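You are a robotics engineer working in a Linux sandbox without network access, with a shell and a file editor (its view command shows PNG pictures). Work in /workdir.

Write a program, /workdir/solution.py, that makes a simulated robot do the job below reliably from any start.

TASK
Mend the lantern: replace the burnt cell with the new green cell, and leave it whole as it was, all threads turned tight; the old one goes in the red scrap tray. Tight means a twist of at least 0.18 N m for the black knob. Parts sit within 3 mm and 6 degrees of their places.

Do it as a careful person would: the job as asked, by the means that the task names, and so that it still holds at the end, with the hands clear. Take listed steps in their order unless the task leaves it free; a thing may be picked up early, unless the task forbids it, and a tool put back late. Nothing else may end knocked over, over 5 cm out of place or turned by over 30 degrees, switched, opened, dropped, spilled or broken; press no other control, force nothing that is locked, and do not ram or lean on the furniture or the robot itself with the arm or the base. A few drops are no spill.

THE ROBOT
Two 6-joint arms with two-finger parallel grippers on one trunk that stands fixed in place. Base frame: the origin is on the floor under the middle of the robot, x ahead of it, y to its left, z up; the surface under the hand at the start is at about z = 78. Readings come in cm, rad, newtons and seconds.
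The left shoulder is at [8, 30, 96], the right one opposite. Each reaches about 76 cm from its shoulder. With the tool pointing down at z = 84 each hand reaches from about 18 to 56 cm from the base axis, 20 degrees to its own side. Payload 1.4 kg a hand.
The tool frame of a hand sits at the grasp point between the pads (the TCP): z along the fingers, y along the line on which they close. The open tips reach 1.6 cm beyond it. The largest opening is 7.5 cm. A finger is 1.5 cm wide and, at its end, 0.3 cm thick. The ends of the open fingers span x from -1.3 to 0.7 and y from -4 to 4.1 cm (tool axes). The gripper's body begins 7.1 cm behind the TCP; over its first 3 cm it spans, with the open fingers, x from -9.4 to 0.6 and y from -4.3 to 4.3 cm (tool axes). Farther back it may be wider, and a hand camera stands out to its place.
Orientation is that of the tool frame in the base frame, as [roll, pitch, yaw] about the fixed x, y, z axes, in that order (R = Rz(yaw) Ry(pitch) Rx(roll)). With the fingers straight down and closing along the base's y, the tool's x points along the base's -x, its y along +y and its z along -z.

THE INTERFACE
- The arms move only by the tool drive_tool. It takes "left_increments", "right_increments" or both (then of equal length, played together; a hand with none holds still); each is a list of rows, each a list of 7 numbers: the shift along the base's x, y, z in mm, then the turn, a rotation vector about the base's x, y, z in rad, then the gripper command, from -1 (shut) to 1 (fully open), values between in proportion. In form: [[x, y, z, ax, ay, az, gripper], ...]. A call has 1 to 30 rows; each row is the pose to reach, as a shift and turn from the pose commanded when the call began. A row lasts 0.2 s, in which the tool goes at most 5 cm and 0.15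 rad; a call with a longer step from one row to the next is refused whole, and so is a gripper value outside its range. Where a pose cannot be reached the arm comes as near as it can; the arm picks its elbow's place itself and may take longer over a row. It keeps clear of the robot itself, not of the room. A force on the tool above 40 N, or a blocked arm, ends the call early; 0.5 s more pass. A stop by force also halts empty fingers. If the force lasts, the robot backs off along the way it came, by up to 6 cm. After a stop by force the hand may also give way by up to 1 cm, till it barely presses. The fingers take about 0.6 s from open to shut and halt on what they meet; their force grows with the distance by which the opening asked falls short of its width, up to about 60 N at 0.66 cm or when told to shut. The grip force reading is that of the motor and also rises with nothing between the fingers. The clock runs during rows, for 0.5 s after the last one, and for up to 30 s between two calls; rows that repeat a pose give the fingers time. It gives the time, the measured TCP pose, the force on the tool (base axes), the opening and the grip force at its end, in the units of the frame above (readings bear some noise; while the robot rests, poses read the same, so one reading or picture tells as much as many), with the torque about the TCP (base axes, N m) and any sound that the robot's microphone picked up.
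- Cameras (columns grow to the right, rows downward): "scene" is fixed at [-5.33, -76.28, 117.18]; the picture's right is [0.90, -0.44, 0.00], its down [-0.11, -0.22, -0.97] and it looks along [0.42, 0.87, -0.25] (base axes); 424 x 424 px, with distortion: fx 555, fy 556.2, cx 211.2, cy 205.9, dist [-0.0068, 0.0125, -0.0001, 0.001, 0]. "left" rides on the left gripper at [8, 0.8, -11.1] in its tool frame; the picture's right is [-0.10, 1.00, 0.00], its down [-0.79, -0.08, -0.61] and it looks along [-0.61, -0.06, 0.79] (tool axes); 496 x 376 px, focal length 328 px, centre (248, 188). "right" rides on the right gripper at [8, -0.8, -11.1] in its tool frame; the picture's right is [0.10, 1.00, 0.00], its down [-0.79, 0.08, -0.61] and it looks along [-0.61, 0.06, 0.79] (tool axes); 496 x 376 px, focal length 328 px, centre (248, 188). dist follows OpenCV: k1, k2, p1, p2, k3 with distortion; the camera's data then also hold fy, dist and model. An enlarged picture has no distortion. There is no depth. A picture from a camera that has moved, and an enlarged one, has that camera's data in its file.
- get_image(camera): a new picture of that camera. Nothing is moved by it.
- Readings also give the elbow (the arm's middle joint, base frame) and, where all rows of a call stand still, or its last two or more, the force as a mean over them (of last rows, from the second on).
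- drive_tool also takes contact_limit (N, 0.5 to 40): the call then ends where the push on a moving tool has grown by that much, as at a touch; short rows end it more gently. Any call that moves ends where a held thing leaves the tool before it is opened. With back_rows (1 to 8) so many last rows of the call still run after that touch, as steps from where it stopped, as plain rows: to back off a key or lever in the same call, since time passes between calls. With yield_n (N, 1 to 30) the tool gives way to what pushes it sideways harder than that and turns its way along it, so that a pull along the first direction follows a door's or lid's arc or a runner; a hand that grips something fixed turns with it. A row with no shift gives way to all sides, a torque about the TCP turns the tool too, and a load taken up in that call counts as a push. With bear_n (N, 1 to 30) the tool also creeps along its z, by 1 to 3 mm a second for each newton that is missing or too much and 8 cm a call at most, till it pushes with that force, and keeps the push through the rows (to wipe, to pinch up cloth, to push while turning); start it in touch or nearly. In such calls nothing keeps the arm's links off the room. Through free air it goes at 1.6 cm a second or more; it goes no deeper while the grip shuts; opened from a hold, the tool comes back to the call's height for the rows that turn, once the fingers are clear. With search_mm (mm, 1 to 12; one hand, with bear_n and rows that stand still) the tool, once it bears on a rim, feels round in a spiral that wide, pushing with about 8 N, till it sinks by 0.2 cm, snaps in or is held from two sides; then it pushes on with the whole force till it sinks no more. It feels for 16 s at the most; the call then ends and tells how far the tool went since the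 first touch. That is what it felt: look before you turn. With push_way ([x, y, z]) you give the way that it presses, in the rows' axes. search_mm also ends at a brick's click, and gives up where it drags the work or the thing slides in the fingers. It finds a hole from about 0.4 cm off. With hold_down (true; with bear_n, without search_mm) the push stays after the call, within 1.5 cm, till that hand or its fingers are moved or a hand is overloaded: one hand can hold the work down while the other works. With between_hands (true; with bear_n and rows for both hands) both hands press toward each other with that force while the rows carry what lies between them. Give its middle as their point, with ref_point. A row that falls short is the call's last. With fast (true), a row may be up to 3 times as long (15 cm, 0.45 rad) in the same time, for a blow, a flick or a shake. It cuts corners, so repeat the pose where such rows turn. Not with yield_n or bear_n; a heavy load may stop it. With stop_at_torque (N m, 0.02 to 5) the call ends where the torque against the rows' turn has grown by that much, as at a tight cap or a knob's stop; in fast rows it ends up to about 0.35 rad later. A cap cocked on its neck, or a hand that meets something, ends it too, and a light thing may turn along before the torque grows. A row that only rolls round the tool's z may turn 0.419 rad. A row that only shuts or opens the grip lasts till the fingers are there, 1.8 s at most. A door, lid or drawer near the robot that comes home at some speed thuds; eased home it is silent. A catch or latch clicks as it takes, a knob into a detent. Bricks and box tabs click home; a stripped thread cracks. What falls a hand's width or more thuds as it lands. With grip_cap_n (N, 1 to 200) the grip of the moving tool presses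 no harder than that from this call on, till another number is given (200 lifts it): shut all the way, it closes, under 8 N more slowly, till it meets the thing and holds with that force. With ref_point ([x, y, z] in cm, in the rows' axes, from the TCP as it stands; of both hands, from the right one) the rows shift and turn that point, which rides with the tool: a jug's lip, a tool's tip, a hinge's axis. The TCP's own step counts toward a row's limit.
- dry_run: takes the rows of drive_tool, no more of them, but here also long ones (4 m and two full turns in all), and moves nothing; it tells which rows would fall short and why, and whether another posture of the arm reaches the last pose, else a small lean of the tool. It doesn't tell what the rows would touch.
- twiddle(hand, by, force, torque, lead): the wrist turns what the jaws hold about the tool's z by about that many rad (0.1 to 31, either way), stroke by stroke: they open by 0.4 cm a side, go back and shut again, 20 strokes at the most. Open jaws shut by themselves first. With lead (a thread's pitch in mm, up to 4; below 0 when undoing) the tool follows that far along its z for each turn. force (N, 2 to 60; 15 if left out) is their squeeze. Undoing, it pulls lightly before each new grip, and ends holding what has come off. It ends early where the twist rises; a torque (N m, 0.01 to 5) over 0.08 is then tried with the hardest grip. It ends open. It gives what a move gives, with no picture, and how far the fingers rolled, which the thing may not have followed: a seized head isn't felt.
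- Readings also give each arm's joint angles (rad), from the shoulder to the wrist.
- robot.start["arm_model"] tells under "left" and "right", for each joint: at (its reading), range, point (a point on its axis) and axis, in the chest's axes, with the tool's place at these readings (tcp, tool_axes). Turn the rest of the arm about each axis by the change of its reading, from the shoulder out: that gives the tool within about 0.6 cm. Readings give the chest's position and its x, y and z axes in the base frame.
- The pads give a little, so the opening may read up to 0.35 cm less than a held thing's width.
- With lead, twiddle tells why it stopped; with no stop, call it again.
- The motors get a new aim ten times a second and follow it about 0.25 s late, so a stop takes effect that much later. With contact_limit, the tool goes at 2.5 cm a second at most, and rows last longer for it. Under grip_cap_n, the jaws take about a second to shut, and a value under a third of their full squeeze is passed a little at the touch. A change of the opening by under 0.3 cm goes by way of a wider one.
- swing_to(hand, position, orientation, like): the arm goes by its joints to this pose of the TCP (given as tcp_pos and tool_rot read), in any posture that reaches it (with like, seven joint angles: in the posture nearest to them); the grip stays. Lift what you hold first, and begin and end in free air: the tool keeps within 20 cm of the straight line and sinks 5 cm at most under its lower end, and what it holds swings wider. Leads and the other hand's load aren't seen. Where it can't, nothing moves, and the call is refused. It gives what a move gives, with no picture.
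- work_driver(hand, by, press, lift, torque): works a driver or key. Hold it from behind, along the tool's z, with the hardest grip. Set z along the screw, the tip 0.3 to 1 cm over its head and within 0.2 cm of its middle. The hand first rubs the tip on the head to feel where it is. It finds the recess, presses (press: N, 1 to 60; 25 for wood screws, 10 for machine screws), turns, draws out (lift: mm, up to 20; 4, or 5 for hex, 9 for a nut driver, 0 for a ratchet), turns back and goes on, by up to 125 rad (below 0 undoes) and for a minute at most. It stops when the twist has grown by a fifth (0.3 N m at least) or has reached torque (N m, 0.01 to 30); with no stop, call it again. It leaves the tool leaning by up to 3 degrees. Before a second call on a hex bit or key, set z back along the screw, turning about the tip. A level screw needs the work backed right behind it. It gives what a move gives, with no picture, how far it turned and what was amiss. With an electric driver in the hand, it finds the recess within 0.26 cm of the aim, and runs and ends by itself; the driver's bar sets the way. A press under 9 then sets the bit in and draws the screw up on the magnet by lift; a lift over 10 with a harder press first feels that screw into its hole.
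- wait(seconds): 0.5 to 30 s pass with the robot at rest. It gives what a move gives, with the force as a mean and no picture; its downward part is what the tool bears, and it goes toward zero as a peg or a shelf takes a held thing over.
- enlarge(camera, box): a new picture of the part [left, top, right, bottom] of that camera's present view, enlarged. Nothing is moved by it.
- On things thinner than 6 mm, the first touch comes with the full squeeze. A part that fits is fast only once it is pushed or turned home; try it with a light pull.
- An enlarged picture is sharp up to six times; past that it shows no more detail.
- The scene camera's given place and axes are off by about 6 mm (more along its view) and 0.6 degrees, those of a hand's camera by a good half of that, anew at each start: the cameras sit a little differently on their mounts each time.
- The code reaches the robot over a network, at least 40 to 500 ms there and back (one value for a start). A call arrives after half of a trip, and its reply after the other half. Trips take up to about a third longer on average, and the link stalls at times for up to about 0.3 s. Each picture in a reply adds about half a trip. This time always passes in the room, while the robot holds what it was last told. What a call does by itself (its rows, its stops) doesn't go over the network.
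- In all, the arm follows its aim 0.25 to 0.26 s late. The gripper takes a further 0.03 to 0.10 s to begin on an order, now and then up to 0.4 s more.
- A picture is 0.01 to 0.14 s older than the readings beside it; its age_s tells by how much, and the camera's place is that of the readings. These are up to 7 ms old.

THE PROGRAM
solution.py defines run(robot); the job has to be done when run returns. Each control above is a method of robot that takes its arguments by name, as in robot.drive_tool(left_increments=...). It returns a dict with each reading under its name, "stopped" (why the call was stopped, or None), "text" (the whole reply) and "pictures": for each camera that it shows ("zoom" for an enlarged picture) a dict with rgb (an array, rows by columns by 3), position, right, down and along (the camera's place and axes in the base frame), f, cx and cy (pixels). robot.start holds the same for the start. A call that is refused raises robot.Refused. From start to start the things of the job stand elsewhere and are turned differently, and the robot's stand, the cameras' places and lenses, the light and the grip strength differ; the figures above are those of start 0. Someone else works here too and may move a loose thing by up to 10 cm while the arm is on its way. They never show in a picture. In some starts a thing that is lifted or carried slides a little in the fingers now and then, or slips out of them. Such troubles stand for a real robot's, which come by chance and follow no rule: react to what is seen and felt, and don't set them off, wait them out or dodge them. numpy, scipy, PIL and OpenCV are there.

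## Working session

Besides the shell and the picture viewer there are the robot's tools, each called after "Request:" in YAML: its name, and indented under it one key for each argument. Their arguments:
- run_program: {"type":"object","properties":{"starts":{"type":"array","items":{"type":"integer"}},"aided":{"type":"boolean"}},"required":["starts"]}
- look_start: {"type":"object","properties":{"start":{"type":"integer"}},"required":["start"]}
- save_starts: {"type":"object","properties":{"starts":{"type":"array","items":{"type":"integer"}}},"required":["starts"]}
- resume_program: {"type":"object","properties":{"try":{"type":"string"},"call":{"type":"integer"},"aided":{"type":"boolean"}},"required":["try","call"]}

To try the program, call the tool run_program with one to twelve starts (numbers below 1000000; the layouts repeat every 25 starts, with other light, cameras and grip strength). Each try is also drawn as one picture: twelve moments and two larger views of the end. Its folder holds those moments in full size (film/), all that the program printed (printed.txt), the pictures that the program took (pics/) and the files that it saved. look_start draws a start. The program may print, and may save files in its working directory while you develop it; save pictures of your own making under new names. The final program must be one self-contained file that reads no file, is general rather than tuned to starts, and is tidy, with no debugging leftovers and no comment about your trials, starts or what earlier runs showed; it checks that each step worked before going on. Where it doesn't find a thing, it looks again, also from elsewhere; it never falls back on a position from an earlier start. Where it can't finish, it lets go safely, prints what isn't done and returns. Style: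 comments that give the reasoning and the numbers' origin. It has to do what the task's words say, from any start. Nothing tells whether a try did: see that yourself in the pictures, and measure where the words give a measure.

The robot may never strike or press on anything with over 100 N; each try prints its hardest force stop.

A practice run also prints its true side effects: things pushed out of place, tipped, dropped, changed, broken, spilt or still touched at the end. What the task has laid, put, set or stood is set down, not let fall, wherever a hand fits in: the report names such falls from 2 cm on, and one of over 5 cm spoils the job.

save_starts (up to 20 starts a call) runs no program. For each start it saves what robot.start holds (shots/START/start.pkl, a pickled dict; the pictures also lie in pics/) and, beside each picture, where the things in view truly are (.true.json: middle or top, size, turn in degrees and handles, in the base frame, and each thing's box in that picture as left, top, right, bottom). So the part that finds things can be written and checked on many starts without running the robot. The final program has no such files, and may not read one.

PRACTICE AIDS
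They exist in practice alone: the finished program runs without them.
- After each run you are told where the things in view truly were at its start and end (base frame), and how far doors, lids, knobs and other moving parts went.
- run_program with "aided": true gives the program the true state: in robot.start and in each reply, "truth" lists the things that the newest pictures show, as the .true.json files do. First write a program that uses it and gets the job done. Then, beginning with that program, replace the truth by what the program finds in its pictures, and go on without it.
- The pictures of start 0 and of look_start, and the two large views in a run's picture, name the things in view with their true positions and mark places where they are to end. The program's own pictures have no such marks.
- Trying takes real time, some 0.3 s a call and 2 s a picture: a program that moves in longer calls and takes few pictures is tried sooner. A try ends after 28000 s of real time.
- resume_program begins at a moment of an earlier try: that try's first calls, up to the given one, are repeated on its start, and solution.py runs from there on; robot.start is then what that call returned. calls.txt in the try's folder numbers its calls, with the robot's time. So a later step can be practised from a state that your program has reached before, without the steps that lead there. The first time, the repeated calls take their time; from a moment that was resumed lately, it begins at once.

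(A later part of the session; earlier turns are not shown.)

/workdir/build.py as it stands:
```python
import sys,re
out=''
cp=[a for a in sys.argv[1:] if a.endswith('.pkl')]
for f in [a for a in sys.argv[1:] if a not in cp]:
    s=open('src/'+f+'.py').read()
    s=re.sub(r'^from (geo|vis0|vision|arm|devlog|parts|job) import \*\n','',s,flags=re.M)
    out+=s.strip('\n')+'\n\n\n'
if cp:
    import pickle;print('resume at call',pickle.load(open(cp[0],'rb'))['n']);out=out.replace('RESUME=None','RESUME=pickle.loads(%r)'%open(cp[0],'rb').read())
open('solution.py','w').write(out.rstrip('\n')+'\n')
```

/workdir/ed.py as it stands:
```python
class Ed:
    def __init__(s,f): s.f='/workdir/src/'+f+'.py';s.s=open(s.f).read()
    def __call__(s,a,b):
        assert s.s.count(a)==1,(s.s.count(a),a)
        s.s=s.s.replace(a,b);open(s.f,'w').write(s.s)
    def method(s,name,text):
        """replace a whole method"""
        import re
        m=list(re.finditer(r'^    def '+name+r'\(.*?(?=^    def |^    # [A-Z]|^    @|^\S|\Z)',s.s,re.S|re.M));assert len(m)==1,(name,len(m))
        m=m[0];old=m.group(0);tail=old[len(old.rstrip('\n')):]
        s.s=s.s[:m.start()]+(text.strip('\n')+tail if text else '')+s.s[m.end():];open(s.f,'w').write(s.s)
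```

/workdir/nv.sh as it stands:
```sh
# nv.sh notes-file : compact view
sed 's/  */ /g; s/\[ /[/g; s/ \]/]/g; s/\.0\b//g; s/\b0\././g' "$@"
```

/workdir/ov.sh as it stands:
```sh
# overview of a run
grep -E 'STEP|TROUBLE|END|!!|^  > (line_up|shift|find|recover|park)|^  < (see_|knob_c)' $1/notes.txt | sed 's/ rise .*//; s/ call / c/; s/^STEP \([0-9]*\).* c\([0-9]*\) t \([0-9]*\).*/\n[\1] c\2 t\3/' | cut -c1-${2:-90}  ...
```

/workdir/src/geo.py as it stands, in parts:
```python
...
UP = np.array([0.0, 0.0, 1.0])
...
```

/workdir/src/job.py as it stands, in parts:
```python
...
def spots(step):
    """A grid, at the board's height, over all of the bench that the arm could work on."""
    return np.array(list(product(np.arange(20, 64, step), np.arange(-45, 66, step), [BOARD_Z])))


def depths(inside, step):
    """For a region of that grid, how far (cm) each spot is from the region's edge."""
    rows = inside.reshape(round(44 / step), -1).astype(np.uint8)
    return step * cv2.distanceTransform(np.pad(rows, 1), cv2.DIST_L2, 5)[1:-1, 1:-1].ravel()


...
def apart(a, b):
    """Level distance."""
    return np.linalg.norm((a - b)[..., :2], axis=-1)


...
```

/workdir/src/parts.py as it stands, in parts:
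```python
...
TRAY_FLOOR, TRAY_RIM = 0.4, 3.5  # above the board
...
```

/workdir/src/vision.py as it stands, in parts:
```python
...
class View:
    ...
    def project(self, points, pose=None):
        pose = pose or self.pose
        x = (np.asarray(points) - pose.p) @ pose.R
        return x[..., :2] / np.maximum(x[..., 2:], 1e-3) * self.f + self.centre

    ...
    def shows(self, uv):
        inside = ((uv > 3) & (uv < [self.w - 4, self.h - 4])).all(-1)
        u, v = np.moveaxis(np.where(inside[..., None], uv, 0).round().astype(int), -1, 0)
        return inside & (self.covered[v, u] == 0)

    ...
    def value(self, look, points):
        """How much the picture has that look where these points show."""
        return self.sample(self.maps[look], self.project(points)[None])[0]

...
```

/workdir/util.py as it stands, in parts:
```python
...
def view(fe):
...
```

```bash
                if self.face(self.lantern(), (yaw, 0.6 * yaw), (25, 35)):
                    yield hand.look()

    # Finding

    def find(self, thing, doubt, first=-22):
        """Searches the bench for an upright thing; the camera's place is in doubt by so many cm.

        The leaflet has pictures of the parts, so a find counts only if it holds from another side.
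        """
        margin = max(0.35, thing.radius / 6)

        def others():
            return [other for other in self.around(None) if other.name != thing.name]

        def fit(view, pose, shift):
            pose, share = view.fit(thing.placed(pose), others(), (shift, shift, doubt / 2, 2 * doubt, 2 * doubt))
            shown = len(view.outline(thing.placed(pose), others())[0]) / len(thing.placed(pose).outline(view.pose.p)[0])
            return share * min(1, shown / 0.6), pose  # one straight edge isn't a thing

        for view in self.lookouts(first):
            feet = spots(1.4 * margin)
            for other in others():
                feet = feet[other.distance(feet) > thing.radius]
            fits = [fit(view, Pose(foot), 0.8) for foot in view.search(thing, feet, margin)]
            for share, pose in sorted(fits, key=lambda found: -found[0])[:2]:
                if share > 0.65 and self.face(thing.placed(pose), (25, -25, 45, -45, 0)):
                    share, pose = fit(self.hand.look(), pose, doubt)
                    if share > 0.7:
                        return pose
        raise Trouble(f"the {thing.name} cannot be found")

    def find_part(self, part):
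        first = heading(part.pose.p - self.hand.shoulder) if part.pose else -22
        part.where = "lost"
        part.pose, part.where = self.find(part, 1.0, first), "board"

    def see_lantern(self, doubt, learn=False, view=None, without=None):
        """Updates the lantern's pose, which is in doubt by so many cm. Returns the picture."""
        view, lantern = view or self.hand.look(), self.lantern(without)
        middle = 9.0 if self.tower.where == "lantern" else 5.0
        tilt = 1 + 2 * doubt if learn else 0.5
        expected = Pose(at(self.body(UP * middle), BOARD_Z), turn(self.body.yaw))
        pose, share = view.fit(lantern.placed(expected), self.loose() + self.cells(),
                               (doubt, doubt, max(0.3, doubt / 2), tilt, tilt))
        if share < SEEN:
            raise Trouble("the lantern isn't where it was")
        self.body = self.hand.learn_upright(view, pose, middle) if learn else pose
        return view

    def see_part(self, part, doubt):
        if part.where == "lantern":
            return self.see_lantern(doubt)
        view = self.hand.look()
        pose, share = view.fit(part.placed(upright(part.pose)), self.around(part),
                               (doubt, doubt, max(0.3, doubt / 2), 0.7, 0.7))
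        if share < SEEN:
            part.where = "lost"
            raise Trouble(f"the {part.name} isn't where it was")
        part.pose = pose
        return view

    def see_held(self):
        """Measures how the part sits in the fingers. It is midway between them, but may slide and swing."""
        hand, part = self.hand, self.held
        if abs(hand.gap - part.width) > 0.6:
            raise Trouble(f"the {part.name} has left the fingers")
        tool, pose = hand.tool(), self.pose(part)
        view = hand.look(pose(UP * part.height / 2), max(part.radius, part.height / 2) + 1.5)
        # One picture tells distance poorly, so the wide fit counts only where it is clearly better.
        near, wide = (view.fit(part.placed(pose), [], spread, tool.R[:, 1])
                      for spread in ((0.2, 0.07, 0.2, 1.5, 1.5), (0.7, 0.07, 0.7, 8, 1.5)))
        found, share = wide if wide[1] > near[1] + 0.12 else near
        if share > SEEN:
            self.in_hand = tool.inv() @ found

    def seat_miss(self, part, view):
        """By how much (cm) a part on the lantern stands higher than its seat; None if it isn't there."""
        thing = Thing(part.name, ANY_CELL if part is self.new else part.cones, self.pose(part))  # green on green
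        pose, share = view.fit(thing, self.around(part), (0.07, 0.07, 0.4, 1, 1))
        return self.body.inv()(pose.p)[2] - part.seat[2] if share > 0.45 else None

    def see_button(self, view):
        """Tells how the lantern is turned from its button, if that shows: a black spot in the green wall."""
        angles = heading(self.body.inv()(view.pose.p)) + np.arange(-56, 57, 1.0)

        def green(aside, up):
            points = self.body([turn(a + aside) @ BUTTON + UP * up for a in angles])
            return np.where(view.shows(view.project(points)), view.value("green", points), np.nan)

        # It is 20 degrees wide and 1.1 cm high, and is set against the wall on all its sides.
        score = np.nan_to_num(np.min([green(*step) for step in ((-15, 0), (15, 0), (0, -0.85), (0, 0.9))], 0)
                              - np.mean([green(aside, 0) for aside in (-5, 0, 5)], 0))
        if score.max() < 0.12:
            return False
        found = np.mean(angles[score > 0.7 * score.max()])
        self.button = found if self.button is None else self.button
        self.turn_frame(found - self.button)
        return True

    def turn_frame(self, degrees):
        self.body = self.body @ Pose(R=turn(degrees))

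    def review_lantern(self, yaws=(0, 25, -25)):
        """Steps back for a full view of the lantern. Tells whether its button showed."""
        self.face(self.lantern(), yaws)
        self.hand.doubt_spot(1.0)
        return self.see_button(self.see_lantern(1.0, learn=True))

    def see_wells(self):
        """Finds the line of the two cells, and which of them is burnt: the one whose top isn't green."""
        self.review_lantern()
        view = self.see_lantern(0.2, view=self.hand.look(self.body(UP * 5), 4.5))
        lantern = self.lantern()

        def pair(degrees):
            return [Thing("cell", ANY_CELL, self.body @ Pose(turn(degrees + k) @ WELL)) for k in (0, 180)]

        def score(degrees):
            a, b = pair(degrees)
            points, normals, looks = map(np.concatenate, zip(view.outline(a, [lantern, b], True),
                                                             view.outline(b, [lantern, a], True)))
            return view.match(points[None], normals[None], looks, 0.12)[0]

        best = max(range(0, 180, 4), key=score)
        rim = [turn(a) @ [0.72, 0, 6.4] for a in range(0, 360, 20)]
        green = [np.median(view.value("green", cell.pose(rim))) for cell in pair(best)]
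        if score(best) < 0.55 or abs(green[0] - green[1]) < 0.08:
            raise Trouble("the burnt cell cannot be told from the good one")
        return best + 180 * int(np.argmin(green))

    def see_tray(self, view):
        """Notes the tray's inside, if it shows: the places that look red both at its foot and at its rim."""
        places = spots(0.5)
        shown = view.shows(view.project(places + UP * TRAY_RIM / 2))
        red = shown & (view.value("red", places + UP * TRAY_RIM / 2) > 0.4)
        red &= depths(red, 0.5) > 0.9
        if not red.any():
            return False
        # The fingers may cut it in pieces, so its shape is the hull of all the red round its middle.
        middle = np.median(places[red], 0)
        pixels = np.argwhere((view.maps["red"] > 0.4) & (view.covered == 0))[:, ::-1]
        rays = view.ray(pixels.astype(float))
        hits = view.pose.p + rays * ((BOARD_Z + TRAY_RIM / 2 - view.pose.p[2]) / rays[:, 2:])
        shape = np.zeros_like(view.covered)
        cv2.fillConvexPoly(shape, cv2.convexHull(pixels[apart(hits, middle) < 13].astype(np.int32)), 1)
        shape[[0, -1]] = shape[:, [0, -1]] = 0
        inside = np.all([view.sample(shape, view.project(places + UP * z)[None])[0] > 0 for z in (0, TRAY_RIM)], 0)
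        depth = depths(inside, 0.5)
        if not 4 < depth.max() < 8:  # the whole tray gives 6
            return False
        self.tray = np.c_[places[:, :2], depth][depth > 0]
        return True

    def find_tray(self):
        if not any(self.see_tray(view) for view in self.lookouts(-58)):
            raise Trouble("the scrap tray cannot be found")

    def see_board(self, view):
        """Notes where the board is bare: as grey as most of it, and not much darker."""
        places = spots(1)
        shown = view.shows(view.project(places))
        near = shown & (np.abs(places - self.body.p)[:, :2] < [9, 30]).all(1)
        if near.sum() > 150:
            green, red, dark = (values - np.median(values[near]) for values in
                                (view.value(look, places) for look in ("green", "red", "dark")))
            self.bare |= shown & (np.abs(green) < 0.06) & (np.abs(red) < 0.08) & (dark < 0.22)

    def ground_is(self, view, foot, radius, red):
        """Whether the ground round a place is all the tray's red, or all the board's grey, as far as it shows."""
        points = foot + [turn(a) @ [r, 0, 0] for a in range(0, 360, 15) for r in np.arange(0.5, radius, 0.5)]
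        shown = view.shows(view.project(points))
        for thing in self.around(None):
            shown &= ~thing.swollen(0.3).hides(view.pose.p, points)
        if shown.sum() < 10:
            return True
        greens, reds, darks = (view.value(look, points[shown]) for look in ("green", "red", "dark"))
        return np.mean((greens > 0.15) | ((reds > 0.25) != red) | (darks > np.median(darks) + 0.45)) < 0.15


# ------------------------------------------------------------------------------------------------
# Handling: taking, setting down, threading on, and turning the knob.
# ------------------------------------------------------------------------------------------------

STAND_OFF = np.array([5.0, 4.0])  # back and up from a grip: the fingers are clear and the camera sees it all
YAWS = (0, 15, -15, 30, -30, 45, -45, 60, -60, 80, -80)
LEANS = (30, 36, 42, 48, 54)  # the more the tool leans, the farther it reaches: from 60 to 70 cm


class Handling(Bench):
    def __init__(self, robot):
        super().__init__(robot)
        self.span = 0  # degrees that the hand can swing round the lantern, to either side

    def pinch(self, point, yaw, lean):
        """Tool pose for a grip with the fingertips level with a point on a round thing's axis."""
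        return backed(self.hand.aimed(point, yaw, lean), 0.35, 0)  # the middle of the pads lies ahead of the tips

    def carrying(self, foot, yaw):
        """Tool pose with the held part upright and its foot there."""
        tool = self.hand.aimed(foot, yaw, self.lean, self.in_hand.p)
        return tool.turned(rot(swing((tool @ self.in_hand).axis, UP)), foot)

    def room(self, part, foot, yaw, lean):
        """How much room the open hand has at a part that stands there; below 0 if it is out of reach."""
        grip = self.pinch(foot + UP * part.grip, yaw, lean)
        tools = [backed(grip, *STAND_OFF * share) for share in (0, 0.5, 1)]
        things = self.loose(part) if apart(foot, self.body.p) < 3 else self.around(part)
        room = min(self.gaps(tool, things, part.opening)[:-1].min(initial=ROOM) for tool in tools)
        return room if self.hand.reaches(*tools, backed(grip, 0, 1.5)) else -1.0

    def way_in(self, part, foot, leans, yaws=YAWS):
        """The first of these leans and yaws at which the hand gets at a part."""
        for need in (1.5, 0.4):
            for lean, yaw in product(leans, yaws):
                if self.room(part, foot, yaw, lean) > need:
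                    return yaw, lean
        raise Trouble(f"the hand cannot get at the {part.name}")

    def facing_well(self):
        """The yaw at which the rod is straight behind the burnt cell's well, between the fingers."""
        well = self.body(self.burnt.seat)
        return wrap(heading(self.body(UP * WELL[2]) - well) - heading(well - self.hand.shoulder))

    def hold(self, part, pose):
        """Notes a part as held: the closing fingers have centred it and stood it square to them."""
        tool = self.hand.tool()
        pose = tool.inv() @ upright(pose)
        self.in_hand = Pose(pose.p * [1, 0, 1], rot(swing(pose.axis, unit(pose.axis * [1, 0, 1]))) @ pose.R)
        self.held, self.lean, part.where = part, angle(tool.axis, -UP), "hand"

    def take(self, part, yaw, lean):
        """Grips a part, looking again on the way in, and lifts it clear."""
        hand = self.hand

        def grip(share):
            return backed(self.pinch(self.pose(part)(UP * part.grip), yaw, lean), *STAND_OFF * share)

        hand.open(part.opening)
        self.travel(grip(1))
        self.see_part(part, 1.0)
        hand.go(grip(0.7), grip(0.25), step=1.5)
        self.see_part(part, 0.3)
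        hand.settle(grip(0))
        hand.shut(part.force)
        if abs(hand.gap - part.width) > 0.5:
            raise Trouble(f"the fingers missed the {part.name}")
        self.hold(part, self.pose(part))
        self.lift()

    def foot_height(self):
        return self.body.inv()(self.pose(self.held).p)[2]

    def lift(self):
        """Lifts the held part off the board, or straight out of the lantern, and backs away."""
        hand, tool = self.hand, self.hand.tool()
        if apart(self.pose(self.held).p, self.body.p) > 3:
            up = max(0.0, 4 - self.foot_height())
            hand.go(backed(tool, 0, 0.3 * up), backed(tool, 3, up), step=1.0)
        else:
            up = max(0.8, self.held.clear + 1.3 - self.foot_height())
            hand.go(backed(tool, 0, 0.8), step=0.4, rest=0)
            hand.go(backed(tool, 0, up), step=1.0)
            hand.go(backed(tool, 4, up), step=1.5)
        self.see_held()

    def lower(self, goal, slack=0.6):
        """Goes down to a pose and on, till the arm stays 3 mm above its aim: then the load is borne."""
        hand = self.hand
        for depth in (slack, slack + 0.5, slack + 1.0):
            hand.go(goal.shifted(-UP * depth), step=0.4, press=0.5)
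            above = hand.tool().p[2] - goal.p[2]
            if above > 1.2:
                raise Trouble("something is in the way of the load")
            if above > 0.3 - depth:
                return
        raise Trouble("nothing bears the load where it should")

    def let_go(self, where):
        """Opens the fingers without a jerk and backs them out."""
        hand, part = self.hand, self.held
        hand.relax()
        part.pose = self.pose(part)
        hand.open(part.opening)
        part.where, self.held = where, None
        hand.go(backed(hand.tool(), *STAND_OFF), step=1.5)

    def set_down(self, foot, where):
        """Stands the held part on the board or in the tray. Returns a picture that shows it standing."""
        hand, part = self.hand, self.held
        self.travel(backed(self.carrying(foot, 0), 2, 4.5))
        self.see_held()
        if not self.ground_is(hand.look(), foot, part.radius + 1.2, where == "tray"):
            self.bare &= apart(spots(1), foot) > 1.5
            raise Trouble(f"the place for the {part.name} isn't free")
        goal = self.carrying(foot, 0)
        hand.go(backed(goal, 0, 1.5), step=1.5)
        self.lower(goal)
        self.let_go(where)
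        return self.see_part(part, 0.5)

    def free_spot(self, part, lean, things, margin):
        """A bare spot near the lantern and at mid reach (40 cm), out of the hand's way to the lantern."""
        feet, shoulder = spots(1), self.hand.shoulder
        aside = np.abs((feet - self.body.p) @ unit(np.cross(UP, self.body.p - shoulder)))
        good = ((depths(self.bare, 1) > part.radius + 1 + margin) & (aside > part.radius + 3 + 2 * margin)
                & (feet[:, 0] < self.body.p[0] + 7 - 2 * margin))  # the leaflet stands 14 cm behind the lantern
        for thing in things:
            good &= thing.distance(feet) > part.radius + 1.5 + margin * (3 if thing.height > 5 else 2)
        cost = apart(feet, self.body.p) + 0.5 * np.abs(apart(feet, shoulder) - 40)
        return next((foot for foot in feet[good][np.argsort(cost[good])][:60]
                     if self.room(part, foot, 0, lean) > margin), None)

    def park(self):
        """Stands the held part on the board, and leaves the best spots to the larger parts still to come."""
        part = self.held
        coming = [other for other in (self.tower, self.hat) if other.where == "lantern"]
        for margin, planned in ((1.5, coming), (0.7, coming), (0.7, []), (0.1, [])):
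            things = self.around(part)
            for other in [*planned, part]:
                foot = self.free_spot(other, self.lean if other is part else other.lean, things, margin)
                if foot is None:
                    break
                things.append(other.placed(Pose(foot)))
            else:
                return self.set_down(foot, "board")
        for view, _ in zip(self.lookouts(15), range(5)):
            self.see_board(view)
        raise Trouble(f"there is no room to put the {part.name} down")

    def fetch(self, part, lean):
        """Takes a part from the board. One that needs more lean than is wanted is brought nearer first."""
        for _ in range(2):
            if part.where == "lost":
                self.find_part(part)
            if part.where == "board":
                self.take(part, *self.way_in(part, part.pose.p, [lean] + [more for more in LEANS if more > lean]))
            if self.lean < lean + 4:
                return
            self.park()
        raise Trouble(f"the {part.name} cannot be taken as it is needed")

    def line_up(self, part, yaw, nudge):
        """Brings the held part's foot over its hole. Returns the tool's pose for any height of that foot."""
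        hand, hover = self.hand, part.clear + 0.8

        def over(height):
            point = self.body(at(part.seat, part.mouth))
            return backed(self.carrying(point + UP * (height - part.mouth), yaw), -nudge, 0)

        # From 6 cm back the body shows under the part, and its size tells its distance.
        self.travel(backed(over(hover), 6, 0.5))
        self.see_held()
        self.see_lantern(1.0)
        hand.go(backed(over(hover), 3, 0.3), step=1.5)
        self.see_lantern(0.25)
        hand.go(over(hover), step=1.0)
        self.see_lantern(0.1)
        hand.settle(over(hover), 0.08, 3)
        return over

    def insert(self, part, yaw):
        """Lowers the held part into its seat and lets go.

        Distance is what one camera tells worst, so a miss is tried again farther and nearer, in steps
        as wide as the hole's chamfer.
        """
        hand = self.hand
        for nudge in (0, 0.2, -0.2, 0.4, -0.4):
            over = self.line_up(part, yaw, nudge)
            hand.go(over(part.mouth + 0.4), step=0.7, rest=1)
            hand.go(over(part.mouth - 1.3), step=0.3, press=0.5)
            self.see_lantern(0.3)
            if self.foot_height() < part.mouth - 0.75:
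                hand.go(over(part.seat[2] + 0.8), step=0.7, press=0.5)
                self.lower(over(part.seat[2]))
                return self.let_go("lantern")
            self.lift()
        raise Trouble(f"the {part.name} doesn't go in")

    # Turning about the lantern's axis

    def plan_strokes(self):
        """The lean at which the hand swings farthest round the knob; a small one is preferred."""
        hand, top = self.hand, self.body(UP * 15.5)
        self.span = 0
        for lean in (15, 20, 25, 30, 35, 40):
            span = 100
            for side in (-1, 1):
                q = hand.posture
                for yaw in range(0, 105, 5):
                    q, spare = hand.motors(self.pinch(top, side * yaw, lean), q)
                    if spare < 0.1:
                        span = min(span, yaw - 5)
                        break
            if span > self.span + 5:
                self.span, self.knob.lean = span, lean
        if self.span < 20:
            raise Trouble("the lantern is out of reach")

    def on_axis(self, height, yaw):
        return self.pinch(self.body(UP * height), yaw, self.knob.lean)

    def knob_level(self):
        return self.seat(self.knob)[2] + self.knob.grip

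    def yaw(self):
        return wrap(heading(ahead(self.hand.tool())) - heading(self.body.p - self.hand.shoulder))

    def swing(self, height, yaw, step, **options):
        """Swings the hand round the lantern's axis, at so many degrees a row. Returns how far it went."""
        start = self.yaw()
        n = int(abs(yaw - start) / step) + 1
        shares = np.r_[np.arange(n) / n, 1 - 0.3 / n, 1] if n > 1 else [1]
        self.hand.follow([self.on_axis(height, start + (yaw - start) * s) for s in shares], **options)
        return self.yaw() - start

    def straddle(self, height):
        """Brings the open fingers to either side of the lantern's axis."""
        hand = self.hand
        hand.open(5.5)
        self.travel(backed(self.on_axis(height, 0), *STAND_OFF))
        hand.doubt_spot(1.0)
        self.see_lantern(1.0, learn=True)
        hand.go(self.on_axis(height, 0), step=1.5)

    def regrip(self, height, yaw, width, force):
        """With the open fingers on the axis: swings to a yaw, looks, and grips."""
        hand = self.hand
        self.swing(height, yaw, 12, fast=True)
        hand.doubt_spot(0.3)
        self.see_lantern(0.6, learn=True)
        hand.settle(self.on_axis(height, yaw))
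        hand.shut(force)
        if abs(hand.gap - width) > 0.5:
            raise Trouble("the fingers missed their hold on the lantern")

    def release(self):
        self.hand.relax()
        self.hand.open(5.5)

    def leave(self, height):
        """Lets go of the lantern's axis and backs out."""
        self.release()
        self.swing(height, 0, 12, fast=True)
        self.hand.go(backed(self.hand.tool(), *STAND_OFF))

    def shift_lantern(self, degrees, place):
        """Lifts the lantern by its knob or its rod, turns it, and stands it at a place."""
        hand = self.hand
        height, width = (self.knob_level(), self.knob.width) if self.knob.where == "lantern" else (11.3, 0.5)
        degrees = np.clip(degrees, -2 * self.span, 2 * self.span)
        self.straddle(height)
        self.regrip(height, -degrees / 2, width, 40)
        start, n = self.body, int(abs(degrees) / 6 + apart(place, self.body.p)) + 4
        hand.go(self.on_axis(height + 1.1, -degrees / 2), step=0.5)
        path = []
        for share in np.arange(1, n + 1) / n:
            self.body = start.shifted(at(place - start.p, 0) * share)
            path.append(self.on_axis(height + 1.1, degrees * (share - 0.5)))
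        self.turn_frame(degrees + heading(place - hand.shoulder) - heading(start.p - hand.shoulder))
        hand.follow(path)
        self.lower(self.on_axis(height, degrees / 2), 0.5)
        self.leave(height)

    def knob_comes_off(self):
        """With the knob gripped: lifts it by 1 cm, and sees whether the lantern stays behind."""
        hand = self.hand
        in_hand = hand.tool().inv() @ self.pose(self.knob)
        hand.go(self.on_axis(self.knob_level() + 1.0, self.yaw()), step=0.4)
        view, knob = hand.look(), hand.tool() @ in_hand
        # One fit starts from the lantern on the board, one from the lantern hanging on the knob.
        pose, _ = max((view.fit(self.lantern(self.knob).placed(self.body.raised(h)), [self.knob.placed(knob)],
                                (0.3, 0.3, 0.4, 1.5, 1.5)) for h in (0, 0.9)), key=lambda fit: fit[1])
        if pose.inv()(knob.p)[2] > ROD_TOP + 0.05:
            self.hold(self.knob, knob)
        return self.held is self.knob


# ------------------------------------------------------------------------------------------------
# The job. Each step starts from whatever state the parts are in, so it can be done again.
# ------------------------------------------------------------------------------------------------

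# Grip and downward press (N) while turning the knob. Only its friction on the board holds the body:
# about 0.02 N m for each N, so the press is what lets the knob be loosened and tightened.
EASY, HARD = (40, 18), (60, 27)
# Readings of the twist (N m). The joints' friction gives up to 0.15 on a free thread, so TIGHT is a
# true 0.27 or more: half as much again as is asked for.
SNUG, TIGHT = 0.26, 0.42


class Job(Handling):
    def __init__(self, robot):
        super().__init__(robot)
        self.robot, self.home, self.mount_known = robot, None, False

    def get_ready(self):
        """Takes the idle right hand away from the tray, and lifts the left one over the lantern's height."""
        right = Hand(self.robot, "right", self.robot.start)
        right.go(right.aimed(right.tool().p + [-3, 0, 8], 0, 12), right.aimed(right.tool().p + [-14, -7, 12], 0, 15))
        hand = self.hand
        self.mount_known = hand.learn_mount(hand.look())
        hand.go(hand.aimed(hand.tool().p + [-4, 0, 10], 0, 15))

    def survey(self):
        """Finds the lantern, learns the arm's errors from five views of it, and notes where the board is bare."""
        hand = self.hand
        self.body = self.find(self.lantern(), 2.5)
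        hand.errors[SPOT] = self.body.p[:2]
        hand.doubt_spot(10)
        for yaw, lean, distance in ((0, 20, 32), (-45, 25, 28), (0, 3, 28), (45, 25, 28), (0, 30, 26)):
            tool = self.viewpoint(self.body(UP * 8.5), yaw, lean, distance)
            if hand.reaches(tool):
                self.travel(tool)
                self.mount_known = self.mount_known or hand.learn_mount(hand.look())
                self.see_button(self.see_lantern(2.0, learn=True))
        self.home = self.home or self.body
        self.plan_strokes()
        for view, _ in zip(self.lookouts(15), range(2)):
            self.see_board(view)

    def locate_cell(self):
        if self.new.where == "lost":
            self.find_part(self.new)

    def unscrew(self):
        hand, knob = self.hand, self.knob
        self.straddle(self.knob_level())
        force, press = HARD
        for _ in range(THREAD // self.span):  # strokes for twice the thread's length
            self.regrip(self.knob_level(), -self.span, knob.width, force)
            hand.follow([self.on_axis(self.knob_level(), -self.span)], press)
            turned = self.swing(self.knob_level(), self.span, 7, press=press, rest=1)
            # While the twist stays high it is the body that turns, not the knob.
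            stuck = hand.twist < -SNUG - 0.05
            force, press = HARD if stuck else EASY
            self.undone += turned * (not stuck)
            hand.follow([self.on_axis(self.knob_level(), self.span)], rest=0)
            if self.undone > THREAD + 30:  # the body creeps along by a degree or two a stroke
                if self.knob_comes_off():
                    self.swing(self.knob_level() + 2, self.span, 6, rest=0)
                    self.swing(self.knob_level() + 2, 0, 8)
                    return self.lift()
                hand.go(self.on_axis(self.knob_level(), self.span), step=0.4)
            hand.open(5.5)
        raise Trouble("the knob doesn't come off")

    def take_off(self, part):
        if part is self.knob:
            self.unscrew()
        elif part.seat[:2].any():
            self.take(part, self.facing_well(), part.lean)
        else:
            self.take(part, *self.way_in(part, self.pose(part).p, (part.lean, part.lean + 6)))

    def strip(self, part):
        if part.where == "lantern":
            self.take_off(part)
        if part is self.held:
            self.park()
        if part.where == "lost":
            self.find_part(part)

    def turn_to_burnt_cell(self):
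        """Turns the body till the burnt cell is on the hand's side of the rod: only there can it be gripped."""
        for _ in range(4):
            well = self.see_wells()
            if self.burnt.seat is None:
                self.burnt.seat = self.new.seat = turn(well) @ WELL
            self.turn_frame(well - heading(self.burnt.seat))
            if abs(self.facing_well()) < 20:
                return
            self.shift_lantern(-self.facing_well(), self.home.p)
        raise Trouble("the lantern doesn't turn")

    def tray_place(self, lean):
        """The place deepest inside the tray at which the burnt cell can be stood with that lean."""
        for x, y, depth in self.tray[np.argsort(-self.tray[:, 2])][::3]:
            foot = np.array([x, y, BOARD_Z + TRAY_FLOOR])
            grip = self.pinch(foot + UP * self.burnt.grip, 0, lean)
            if depth >= 3 and self.hand.reaches(backed(grip, 0, 1.5), backed(grip, 2, 4.5)):
                return foot
        return None

    def scrap(self):
        cell = self.burnt
        if cell is not self.held:
            if cell.where == "lantern":
                self.turn_to_burnt_cell()
            self.find_tray()
            cell.lean = next((lean for lean in LEANS if self.tray_place(lean - 2) is not None), LEANS[-1])
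            if cell.where == "lantern":
                self.take_off(cell)
            else:
                self.fetch(cell, cell.lean)
        x, y, _ = self.tray[np.argmax(self.tray[:, 2])]
        tray = Thing("tray", [Cone(0, TRAY_RIM, 6, 6, None)], Pose([x, y, BOARD_Z]))
        if not (self.face(tray, (0, 20, -20)) and self.see_tray(self.hand.look())):
            self.find_tray()
        foot = self.tray_place(self.lean)
        if foot is None:
            self.park()
            raise Trouble("the tray is out of reach")
        if not self.ground_is(self.set_down(foot, "tray"), cell.pose.p, 2.1, True):
            cell.where = "board"
            raise Trouble("the burnt cell isn't in the tray")

    def check_seat(self, part):
        """Looks, if need be from two places, whether a part is down on its seat, and takes it out if it isn't."""
        # The fit is good to 1 mm, but reads the knob 1.5 mm high where it meets the hat.
        limit = 0.35 if part is self.knob else 0.22
        for again in (False, True):
            if again:
                self.review_lantern()
            miss = self.seat_miss(part, self.see_lantern(0.6, without=part))
            if miss is not None and miss < limit:
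                return
        if miss is None:
            part.where = "lost"
        else:
            self.take_off(part)
        raise Trouble(f"the {part.name} doesn't sit in its place")

    def load(self):
        cell = self.new
        if cell.where != "lantern":
            self.fetch(cell, cell.lean)
            self.insert(cell, self.facing_well())
        self.check_seat(cell)

    def restore(self):
        """Stands the lantern where and as it stood."""
        for _ in range(4):
            seen = self.review_lantern()
            off = wrap(self.home.yaw - self.body.yaw)
            if abs(off) < 10 and not seen and self.button is not None:  # it should have shown
                seen = any(self.review_lantern((yaw, 0.6 * yaw)) for yaw in (50, -50))
                off = wrap(self.home.yaw - self.body.yaw) if seen else 180
            if abs(off) < 10 and apart(self.home.p, self.body.p) < 2:
                return
            self.shift_lantern(off, self.home.p)
        raise Trouble("the lantern doesn't stand as it stood")

    def mount(self, part):
        if part.where != "lantern":
            self.fetch(part, part.lean)
            foot = self.body(part.seat)
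            # It is round, but goes back turned as it was where that is little trouble.
            as_it_was = np.clip(wrap(self.body.yaw - (self.carrying(foot, 0) @ self.in_hand).yaw), -20, 20)
            self.insert(part, self.way_in(part, foot, [self.lean], (as_it_was, *YAWS))[0])
        self.check_seat(part)

    def start_knob(self):
        """Sets the knob on the rod, where it sinks by 4 mm, and turns it on till the thread holds it."""
        hand, knob = self.hand, self.knob
        self.fetch(knob, knob.lean)
        self.undone = THREAD
        for nudge in (0, 0.2, -0.2, 0.35, -0.35):
            over = self.line_up(knob, 0, nudge)
            hand.go(over(knob.mouth - 1.0), step=0.3, press=0.5)
            self.see_lantern(0.2, view=hand.look(self.body(UP * 13), 4.5))
            if self.foot_height() < ROD_TOP - 0.2:
                hand.follow([self.on_axis(self.knob_level(), 0)], 12)
                knob.where, self.held = "lantern", None
                self.undone += self.swing(self.knob_level(), -self.span, 6, press=12)
                return self.release()
            self.lift()
        raise Trouble("the knob doesn't go on the rod")

    def screw(self):
        hand, knob = self.hand, self.knob
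        if knob.where == "lantern":
            self.straddle(self.knob_level())
        else:
            self.start_knob()
        snug = False
        while self.undone > -THREAD:
            force, press = HARD if snug or self.undone < 2 * self.span + 30 else EASY
            self.regrip(self.knob_level(), self.span, knob.width, force)
            hand.follow([self.on_axis(self.knob_level(), self.span)], press)
            while self.yaw() > 6 - self.span:
                # From the seat on, the twist grows by 0.1 N m in 8 degrees: that is the step near it.
                step = 8 if snug else max(8, abs(self.undone + 30) - 50)
                goal = max(self.yaw() - step - 2 * snug, -self.span)  # the wrist gives by 2 degrees
                self.undone += min(-2, self.swing(self.knob_level(), goal, 7, press=press, rest=1))
                snug = hand.twist > SNUG or (snug and hand.twist > SNUG - 0.1)
                if hand.twist > TIGHT:
                    self.leave(self.knob_level())
                    self.undone = 0.0
                    return self.check_seat(knob)
                if self.undone < -THREAD:
                    break
            self.release()
        self.undone = THREAD
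        raise Trouble("the knob doesn't get tight")

    def withdraw(self):
        hand = self.hand
        hand.open(7.5)
        self.travel(hand.aimed(at(hand.shoulder + [22, 0, 0], BOARD_Z + 22), 0, 15))

    def recover(self):
        """After trouble: keeps what is still held, lets go of anything else, and looks where the lantern is."""
        hand = self.hand
        hand.relax()
        if self.held and abs(hand.gap - self.held.width) > 0.6:
            self.held.pose, self.held.where, self.held = self.pose(self.held), "lost", None
        if self.held:
            self.lift()
        else:
            hand.open(7.5)
            hand.go(self.raised(backed(hand.tool(), *STAND_OFF), 0, 0), step=1.5)
        if hand.astray:
            hand.go(self.raised(backed(hand.tool(), 3, 3), 12, 0))
            hand.find_command()
        if self.home:
            try:
                self.review_lantern()
            except Trouble:
                # Someone has moved it. It is left where they put it.
                before = self.body
                self.body = Pose(self.find(self.lantern(), 1.0).p, before.R)
                hand.doubt_spot(10)
                self.review_lantern()
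                if apart(before.p, self.body.p) > 3:
                    self.home = Pose(self.body.p, self.home.R)
                self.plan_strokes()

    def steps(self):
        return [("get the arms ready", self.get_ready),
                ("find the lantern", self.survey),
                ("find the new cell", self.locate_cell),
                ("take off the knob", lambda: self.strip(self.knob)),
                ("take off the hat", lambda: self.strip(self.hat)),
                ("take off the light tower", lambda: self.strip(self.tower)),
                ("put the burnt cell in the tray", self.scrap),
                ("put in the new cell", self.load),
                ("turn the lantern back", self.restore),
                ("put on the light tower", lambda: self.mount(self.tower)),
                ("put on the hat", lambda: self.mount(self.hat)),
                ("screw the knob tight", self.screw),
                ("stand the lantern as it stood", self.restore),
                ("take the hand away", self.withdraw)]

    def attempt(self, step):
        """Does a step, and after trouble gets back to a known state and does it again."""
        for tries in range(5):
            try:
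                if tries:
                    self.recover()
                return step()
            except (Trouble, self.robot.Refused) as trouble:
                last = trouble
        raise Trouble(last)

    def give_up(self):
        """Stands what is held on the board, and takes the hand away."""
        self.recover()
        if self.held:
            self.park()
        self.withdraw()


def run(robot):
    job = Job(robot)
    steps = job.steps()
    for done, (name, step) in enumerate(steps):
        try:
            job.attempt(step)
        except Trouble as trouble:
            print(f"Gave up: {trouble}. Not done: {', '.join(name for name, _ in steps[done:])}.")
            try:
                job.attempt(job.give_up)
            except Trouble as trouble:
                print(f"The hand could not be got clear: {trouble}.")
            return
    print("The lantern is mended.")
E
python3 - <<'E'
from ed import Ed
r=Ed('geo')
r('''    def shifted(self, d):''','''    @property
    def yaw(self):
        return heading(self.R[:, 0])

    def shifted(self, d):''')
r=Ed('vision')
r('''    @property
    def height(self):''','''    def swollen(self, by):
        return Thing(self.name, [Cone(c.z0 - by, c.z1 + by, c.r0 + by, c.r1 + by, c.look) for c in self.cones], self.pose)

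    @property
    def height(self):''')
r=Ed('dev')
r("'rise %.2f'%j.rise","'rise %.0f'%j.undone")
r("way_in tray_place'","way_in tray_place ground_is'")
r("        if RESUME and k<RESUME['k']: return\n","        if RESUME and k<RESUME['k']: return\n")
r("note('STEP',k,j.steps()[k][0],","note('STEP',k,step.__name__ if 'lambda' not in step.__name__ else j.steps()[k][0],")
r("    f=Trouble.__init__\n","    wrap_method(Job,'plan',after=lambda j,r,g:(r[1]<-.3) and note('  < TIGHT WAY',r[1],len(r[0])))\n    wrap_method(Hand,'find_command',after=lambda h,r:note('  < find_command'))\n    f=Trouble.__init__\n")
r("    wrap_method(Bench,'see_lantern',after=state)","    wrap_method(Bench,'see_lantern',after=state)")
r("(View,Pose))","(View,Pose,tuple))")
E
cat sim2.py
```

```text
"""stand-in with flat rendering and crude contact; only for catching logic errors"""
import sys,os,pickle,json,time,runpy
sys.path.insert(0,'/workdir/src')
from arm import *
class Sim:
    class Refused(Exception):pass
    def __init__(s,st):
        s.start=pickle.load(open(f'/workdir/shots/{st}/start.pkl','rb'));rng=np.random.default_rng(st)
        tr={t['name']:t for c in('left','right','scene') for t in json.load(open(f'/workdir/shots/{st}/pics/000_{c}.true.json'))['things'] if 'centre' in t}
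        s.H={k:Hand(None,k,s.start) for k in('left','right')};h=s.h=s.H['left'];h.errors[:11]+=rng.normal(size=11)*ERROR_SPREAD[:11]*.6
        s.cmd={k:x.read for k,x in s.H.items()}
        s.r={k:v for k,v in s.start.items() if k not in('pictures','arm_model')};s.r['text']='';s.r['stopped']=None
        L=np.array(tr['lantern body']['centre']);s.L0=L;s.tray=np.array(tr['red scrap tray']['centre']) if 'red scrap tray' in tr else L+[-1,-28.5,0]
        B=Pose(at(L,78.8),turn(180));c=tr['green cell']['centre'] if 'green cell' in tr else L+[-8,-10,0]
        s.P={'B':B,'T':B.raised(4.8),'H':B.raised(11.5),'K':B.raised(13.8),'bc':B@Pose([0,1.45,.45]),'g':B@Pose([0,-1.45,.45]),'gc':Pose(at(c,78.8))}
        s.C={'B':BODY+ROD,'T':TOWER,'H':HAT,'K':KNOB,'bc':ANY_CELL,'g':GREEN_CELL,'gc':GREEN_CELL}
        s.held=None;s.turns=0.;s.gap=7.5;s.tw=0;s.on=True
    def stack(s): return [k for k,p in s.P.items() if np.linalg.norm((p.p-s.P['B'].p)[:2])<2 and p.p[2]<94]
    def floor(s,k,p):
        d=(p.p-s.P['B'].p)[:2];r=np.linalg.norm(d)
        if k=='B' or r>3.6: return 78.8+.4*(np.abs(p.p-s.tray)[:2]<5).all()
        if k in('bc','gc'):
            ok=np.linalg.norm(s.P['B'].inv()(p.p)[:2]-[0,1.45])<.25 or s.P[k].p[2]<83.4;return 78.8+(.45 if ok else 5)
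        seat,mouth={'T':(4.8,12.4),'H':(11.5,14.8),'K':(14.4,14.8)}[k]
        return 78.8+(seat if r<.22 or s.P[k].p[2]<78.8+mouth-.15 else mouth)
    def row(s,side,goal,g):
        h=s.H[side];aim=h.chain.inverse(goal,h.q)[0];q=np.clip(h.q,aim-FRICTION,aim+FRICTION);T0=h.tool()
        h.slack=np.clip(h.slack+h.q-q,-PLAY,PLAY);h.q=q
        if side=='right': return
        T=h.tool();k=s.held
        if k:
            p=T@s.grip;whole=k=='B' or (k=='K' and s.on)
            if k=='K' and p.p[2]<93.35 and 'K' in s.stack():
                d=wrap(heading(T.R[:,1])-heading(T0.R[:,1]))/360
                if s.P['B'].p[2]<79.1: s.turns=min(s.turns+d,6.3);s.on=s.turns<5.8;s.tw=-np.sign(d)*(.13+max(0,.02-s.turns)*360*.0125) if abs(d)>1e-4 else s.tw
            whole=k=='B' or (k=='K' and s.on)
            f=(78.8+(0 if k=='B' else 13.8+max(0,s.turns)*.1)) if whole else s.floor(k,p)
            if p.p[2]<f:
                want=T.shifted(UP*(f-p.p[2]))
                if whole and k=='K': want=T0.turned(turn(heading(T.R[:,1])-heading(T0.R[:,1])),s.P[k].p).shifted(UP*(f-s.P[k].p[2]))
                h.q=h.motors(want,h.q)[0]-h.slack;T=h.tool();p=T@s.grip
            if whole:
                up=p.p[2]-f>.3
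                if up or s.P['B'].p[2]>78.85:
                    M=Pose(p.p,turn(heading(p.R[:,0])))@Pose(s.P[k].p,turn(heading(s.P[k].R[:,0]))).inv()
                    for n in s.stack():
                        if n!=k: s.P[n]=M@s.P[n]
                    dz=78.8+max(0,p.p[2]-f)-s.P['B'].p[2]
                    for n in s.stack():
                        if n!=k: s.P[n]=s.P[n].shifted(UP*dz)
                if k=='K' or up or s.P['B'].p[2]>78.85: s.P[k]=Pose(p.p,turn(heading(p.R[:,0])))
            else: s.P[k]=p
        want=(g+1)*3.75
        if k and want>s.gap+.3:
            p=s.P[k];s.held=None
            if k=='B' or (k=='K' and s.on):
                dz=78.8-s.P['B'].p[2]
                for n in s.stack(): s.P[n]=s.P[n].shifted(UP*dz)
            else:
                f=s.floor(k,p);s.P[k]=Pose(at(p.p,f))
                if p.p[2]-f>.5: print('DROP',k,p.p[2]-f)
            if k in'THK' and k in s.stack(): s.P[k]=Pose(at(s.P['B'].p,s.P[k].p[2]))
        if not s.held:
            s.gap=want;tip=T(TIP);best=0
            if want<.1:
                for n,p in s.P.items():
                    z=tip[2]-p.p[2];w,lo,hi={'B':(.6,9,13),'T':(6,0,2.5),'H':(2.4,1,2),'K':(2.8,-.5,1.1)}.get(n,(1.8,3,6))
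                    if np.linalg.norm((tip-p.p)[:2])<1.1 and lo<z<hi and w>best: best,s.held=w,n
                if s.held:
                    n=s.held;s.gap=best-.1;s.grip=T.inv()@s.P[n];print('grip',n,s.grip.p.round(2)) if abs(s.grip.p[1])>.25 else 0
    def drive_tool(s,**kw):
        s.r=dict(s.r,stopped=None)
        for side in('left','right'):
            rows=kw.get(side+'_increments')
            if not rows: continue
            a=np.array([[0]*7]+rows);k=3 if kw.get('fast') else 1
            assert len(rows)<=30 and np.linalg.norm(np.diff(a[:,:3],axis=0),axis=1).max()<=50*k
            Rs=Rotation.from_rotvec(a[:,3:6]);assert (Rs[1:]*Rs[:-1].inv()).magnitude().max()<=.15*k
            o=s.cmd[side];h=s.H[side]
            for r in a[1:]:
                s.cmd[side]=Pose(o.p+r[:3]/10,rot(r[3:6])@o.R);s.row(side,s.cmd[side],r[6]);s.r['t']=round(s.r['t']+.2,1)
                if 'stop_at_torque' in kw and s.tw>.13+kw['stop_at_torque']: s.r['stopped']='torque';s.cmd[side]=h.chain.forward(h.q)[0];break
            T=h.read=h.chain.forward(h.q)[0];s.r['t']=round(s.r['t']+.9,1)
            s.r.update({side+'_tcp_pos':T.p,side+'_tool_rot':Rotation.from_matrix(T.R).as_euler('xyz'),side+'_joint angles':np.insert(h.q,2,0)})
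        s.r['left_finger_gap']=s.gap;s.r['left_ft_torque']=[0,0,round(s.tw,2) if s.held=='K' else 0]
        return s.r
    def render(s,box):
        h=s.h;w=h.wide;T=h.tool();cam=T@h.bracket;k=w.w/(box[2]-box[0]);f=w.f[0]*k;c=(w.centre+.5-box[:2])*k
        pr=lambda X:(lambda x:x[:,:2]/np.maximum(x[:,2:],.3)*f+c-.5)((np.asarray(X)-cam.p)@cam.R)
        im=np.zeros((w.h,w.w,3),np.uint8)+np.uint8([50,45,40])
        def poly(X,col):
            X=np.array(X,float);X=X[(X-cam.p)@cam.axis>1]
            if len(X)>2: cv2.fillConvexPoly(im,cv2.convexHull((np.clip(pr(X),-4000,4000)*16).round().astype(np.int32)),col,cv2.LINE_AA,4)
        poly([(s.L0[0]-1+x,s.L0[1]+y,78.8) for x in np.linspace(-12,12,13) for y in np.linspace(-38,38,39)],(140,143,146))
        items=[(s.tray,[(s.tray[0]+x,s.tray[1]+y,z) for x in(-6.5,6.5) for y in(-6,6) for z in(78.8,82.3)],(150,30,25),0)]
        a=np.linspace(0,2*np.pi,60);ring=np.c_[np.cos(a),np.sin(a),0*a]
        for n,p in s.P.items():
            for cn in s.C[n]:
                col={'K':(28,28,30),'bc':(45,35,28)}.get(n) or ((175,178,175) if cn.look is None else (90,90,90) if cn.look=='any' else (70,170,90) if n in('g','gc') else (35,100,58))
                z0=cn.z0
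                if n in('g','bc','gc') and n in s.stack() and p.p[2]<s.P['B'].p[2]+4.7: z0=max(z0,s.P['B'].p[2]+4.7-p.p[2])
                if n in('g','bc') and 'T' in s.stack() and s.P['T'].p[2]<s.P['B'].p[2]+6: continue
                top=p(UP*cn.z1)[2]
                segs=[(z0,cn.z1)] if cn.r0!=.3 and cn.r0!=.275 else [(z,min(z+.5,cn.z1)) for z in np.arange(z0,cn.z1,.5)]
                for z0,z1 in segs: items.append((p.p,p(np.vstack([ring*(cn.r0-.02)+UP*z0,ring*(cn.r1-.02)+UP*z1])),col,p(UP*z0)[2]+(2.3 if n in('g','bc','gc') and np.linalg.norm((p.p-cam.p)[:2])<np.linalg.norm((s.P['B'].p-cam.p)[:2])-.7 else 0)))
        B=s.P['B']
        if (cam.p-B(BUTTON))@B.R[:,0]>0: items.append((B.p,B(BUTTON+.55*ring[:,[2,0,1]]),(30,30,30),B.p[2]+1))
        items.sort(key=lambda i:(-round(np.linalg.norm(((B.p if np.linalg.norm((i[0]-B.p)[:2])<2 else i[0])-cam.p)[:2]),1),i[3]))
        for _,X,col,_ in items: poly(X,col)
        for sg in(-1,1): poly(T((np.vstack([FINGER,[(.6,3,-6),(-6,0,-6)]])+[0,s.gap/2,0])*[1,sg,1]),(40,40,42))
        im=np.clip(im+np.random.normal(0,1.5,im.shape),0,255).astype(np.uint8);rd=h.read@h.bracket
        if os.environ.get('PICS'): s.k=getattr(s,'k',0)+1;cv2.imwrite('p%03d.png'%s.k,im[...,::-1])
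        return dict(rgb=im,position=rd.p,right=rd.R[:,0],down=rd.R[:,1],along=rd.R[:,2],f=f,cx=c[0],cy=c[1])
    def truth(s):
        N={'K':'black knob','B':'lantern body','H':'lantern hat','T':'light tower','gc':'green cell','bc':'burnt cell'}
        return [dict(name=n,centre=s.P[k].p.round(1).tolist(),yaw=round(heading(s.P[k].R[:,0]))) for k,n in N.items()]
    def get_image(s,camera): return dict(pictures={camera:s.render(np.array([0,0,496,376]))},truth=s.truth())
    def enlarge(s,camera,box):
        assert box[0]>=0 and box[1]>=0 and box[2]<=496 and box[3]<=376
        return dict(pictures=dict(zoom=s.render(np.array(box))),truth=s.truth())
if __name__=='__main__':
    d='/tmp/sim'+sys.argv[1];os.makedirs(d,exist_ok=True);os.chdir(d);os.system('rm -f *');t=time.time()
    m=Sim(int(sys.argv[1]));runpy.run_path(sys.argv[2] if len(sys.argv)>2 else "/workdir/solution.py")['run'](m);print('t',m.r['t'],'cpu',round(time.time()-t),'turns',round(m.turns,2),m.truth())
```

```bash
cd /workdir; python3 - <<'E'
from ed import Ed
r=Ed('job')
r('''        places = spots(0.5)
        shown = view.shows(view.project(places + UP * TRAY_RIM / 2))
        red = shown & (view.value("red", places + UP * TRAY_RIM / 2) > 0.4)
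        red &= depths(red, 0.5) > 0.9
        if not red.any():
            return False
        # The fingers may cut it in pieces, so its shape is the hull of all the red round its middle.
        middle = np.median(places[red], 0)
''','''        places = spots(0.5)
        halfway = places + UP * TRAY_RIM / 2
        depth = depths(view.shows(view.project(halfway)) & (view.value("red", halfway) > 0.4), 0.5)
        if depth.max() < 2:
            return False
        # The fingers may cut it in pieces, so its shape is the hull of all the red within its own length.
        middle = places[np.argmax(depth)]
''')
r("apart(hits, middle) < 13]","apart(hits, middle) < 15]")
r('''        cell = self.burnt
        if cell is not self.held:
            if cell.where == "lantern":''','''        cell = self.burnt
        if cell.where == "tray":
            return
        if cell is not self.held:
            if cell.where == "lantern":''')
E
python3 build.py geo vision parts arm job dev; (python3 sim2.py 0 | tail -4 | cut -c1-900) & (python3 sim2.py 19 | tail -4| cut -c1-900); wait; sh ov.sh /tmp/sim0; sh ov.sh /tmp/sim19
```

```text
DROP K 0.6357210420549109
Gave up: the fingers missed their hold on the lantern. Not done: screw the knob tight, stand the lantern as it stood, take the hand away.
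t 844.2 cpu 44 turns 5.8 [{'name': 'black knob', 'centre': [46.2, 16.5, 93.2], 'yaw': 0}, {'name': 'lantern body', 'centre': [48.1, 15.6, 78.8], 'yaw': -176}, {'name': 'lantern hat', 'centre': [48.1, 15.6, 90.3], 'yaw': 0}, {'name': 'light tower', 'centre': [48.1, 15.6, 83.6], 'yaw': 0}, {'name': 'green cell', 'centre': [48.1, 14.1, 79.3], 'yaw': 118}, {'name': 'burnt cell', 'centre': [47.3, -13.3, 79.2], 'yaw': 0}]
Gave up: the burnt cell cannot be found. Not done: put the burnt cell in the tray, put in the new cell, turn the lantern back, put on the light tower, put on the hat, screw the knob tight, stand the lantern as it stood, take the hand away.
t 693.4 cpu 46 turns 5.82 [{'name': 'black knob', 'centre': [35.6, 26.9, 78.8], 'yaw': 0}, {'name': 'lantern body', 'centre': [42.9, 15.0, 78.8], 'yaw': 73}, {'name': 'lantern hat', 'centre': [44.4, 41.0, 78.8], 'yaw': 0}, {'name': 'light tower', 'centre': [46.4, 27.9, 78.8], 'yaw': 0}, {'name': 'green cell', 'centre': [43.6, -13.8, 79.2], 'yaw': 0}, {'name': 'burnt cell', 'centre': [42.7, -13.9, 79.2], 'yaw': 0}]
;[0] c0 t0
[1] c3 t6;> find lantern 2.5;< see_button True ;< see_button False ;< see_button True ;< see_button True ;< see_button True 
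[2] c23 t36;> find new cell 1 -22
[3] c27 t42;< knob_comes_off True;> park
[4] c153 t308;> park
[5] c173 t339;> park
[6] c193 t371;< see_button True ;< see_wells 264;> shift_lantern -107.5 [42.92 15.25 78.78];< see_button False ;< see_wells 268;< see_tray False ;< see_tray True ;< see_tray True ;## TROUBLE the burnt cell isn't where it was;> recover;< see_button False ;< see_tray True ;> find burnt cell 1 -50;< see_tray True ;## TROUBLE the burnt cell isn't where it was;> recover;< see_button False ;< see_tray True ;> find burnt cell 1 -49.2;## TROUBLE the burnt cell cannot be found;> recover;< see_button False ;< see_tray True ;> find burnt cell 1 -49.2;## TROUBLE the burnt cell cannot be found;> recover;< see_button False ;< see_tray True ;> find burnt cell 1 -49.2;## TROUBLE the burnt cell cannot be found;## TROUBLE the burnt cell cannot be found
[7] c392 t681;> recover;< see_button False ;END t 693.4 real 46;
;[0] c0 t0
[1] c3 t6;> find lantern 2.5;< see_button True ;< see_button False ;< see_button True ;< see_button True ;< see_button True 
[2] c23 t36;> find new cell 1 -22
[3] c27 t42;< knob_comes_off True;> park
[4] c174 t334;> park
[5] c194 t364;> park
[6] c214 t395;< see_button True ;< see_wells 276;> shift_lantern -113.6 [47.73 15.31 78.75];< see_button False ;< see_wells 272;< see_tray False ;< see_tray False ;< see_tray False ;< see_tray False ;< see_tray False ;< see_tray True ;< see_tray True 
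[7] c269 t482;> line_up new cell -5.6 0;> line_up new cell -5.6 .2
[8] c308 t531;< see_button False ;> shift_lantern 117.9 [47.73 15.31 78.75];< see_button True 
[9] c327 t564;> line_up light tower 4 0;> line_up light tower 4 .2
[10] c366 t617;> line_up hat 4.1 0;> line_up hat 4.1 .2;> line_up hat 4.1 -.2;> line_up hat 4.1 .4
[11] c433 t697;> line_up knob 0 0;> line_up knob 0 .2;## TROUBLE the fingers missed their hold on the lantern;> recover;< see_button True ;## TROUBLE the fingers missed their hold on the lantern;> recover;< see_button True ;## TROUBLE the fingers missed their hold on the lantern;> recover;< see_button True ;## TROUBLE the fingers missed their hold on the lantern;> recover;< see_button True ;## TROUBLE the fingers missed their hold on the lantern;## TROUBLE the fingers missed their hold on the lantern
[12] c526 t831;> recover;< see_button True ;END t 844.2 real 44;
```

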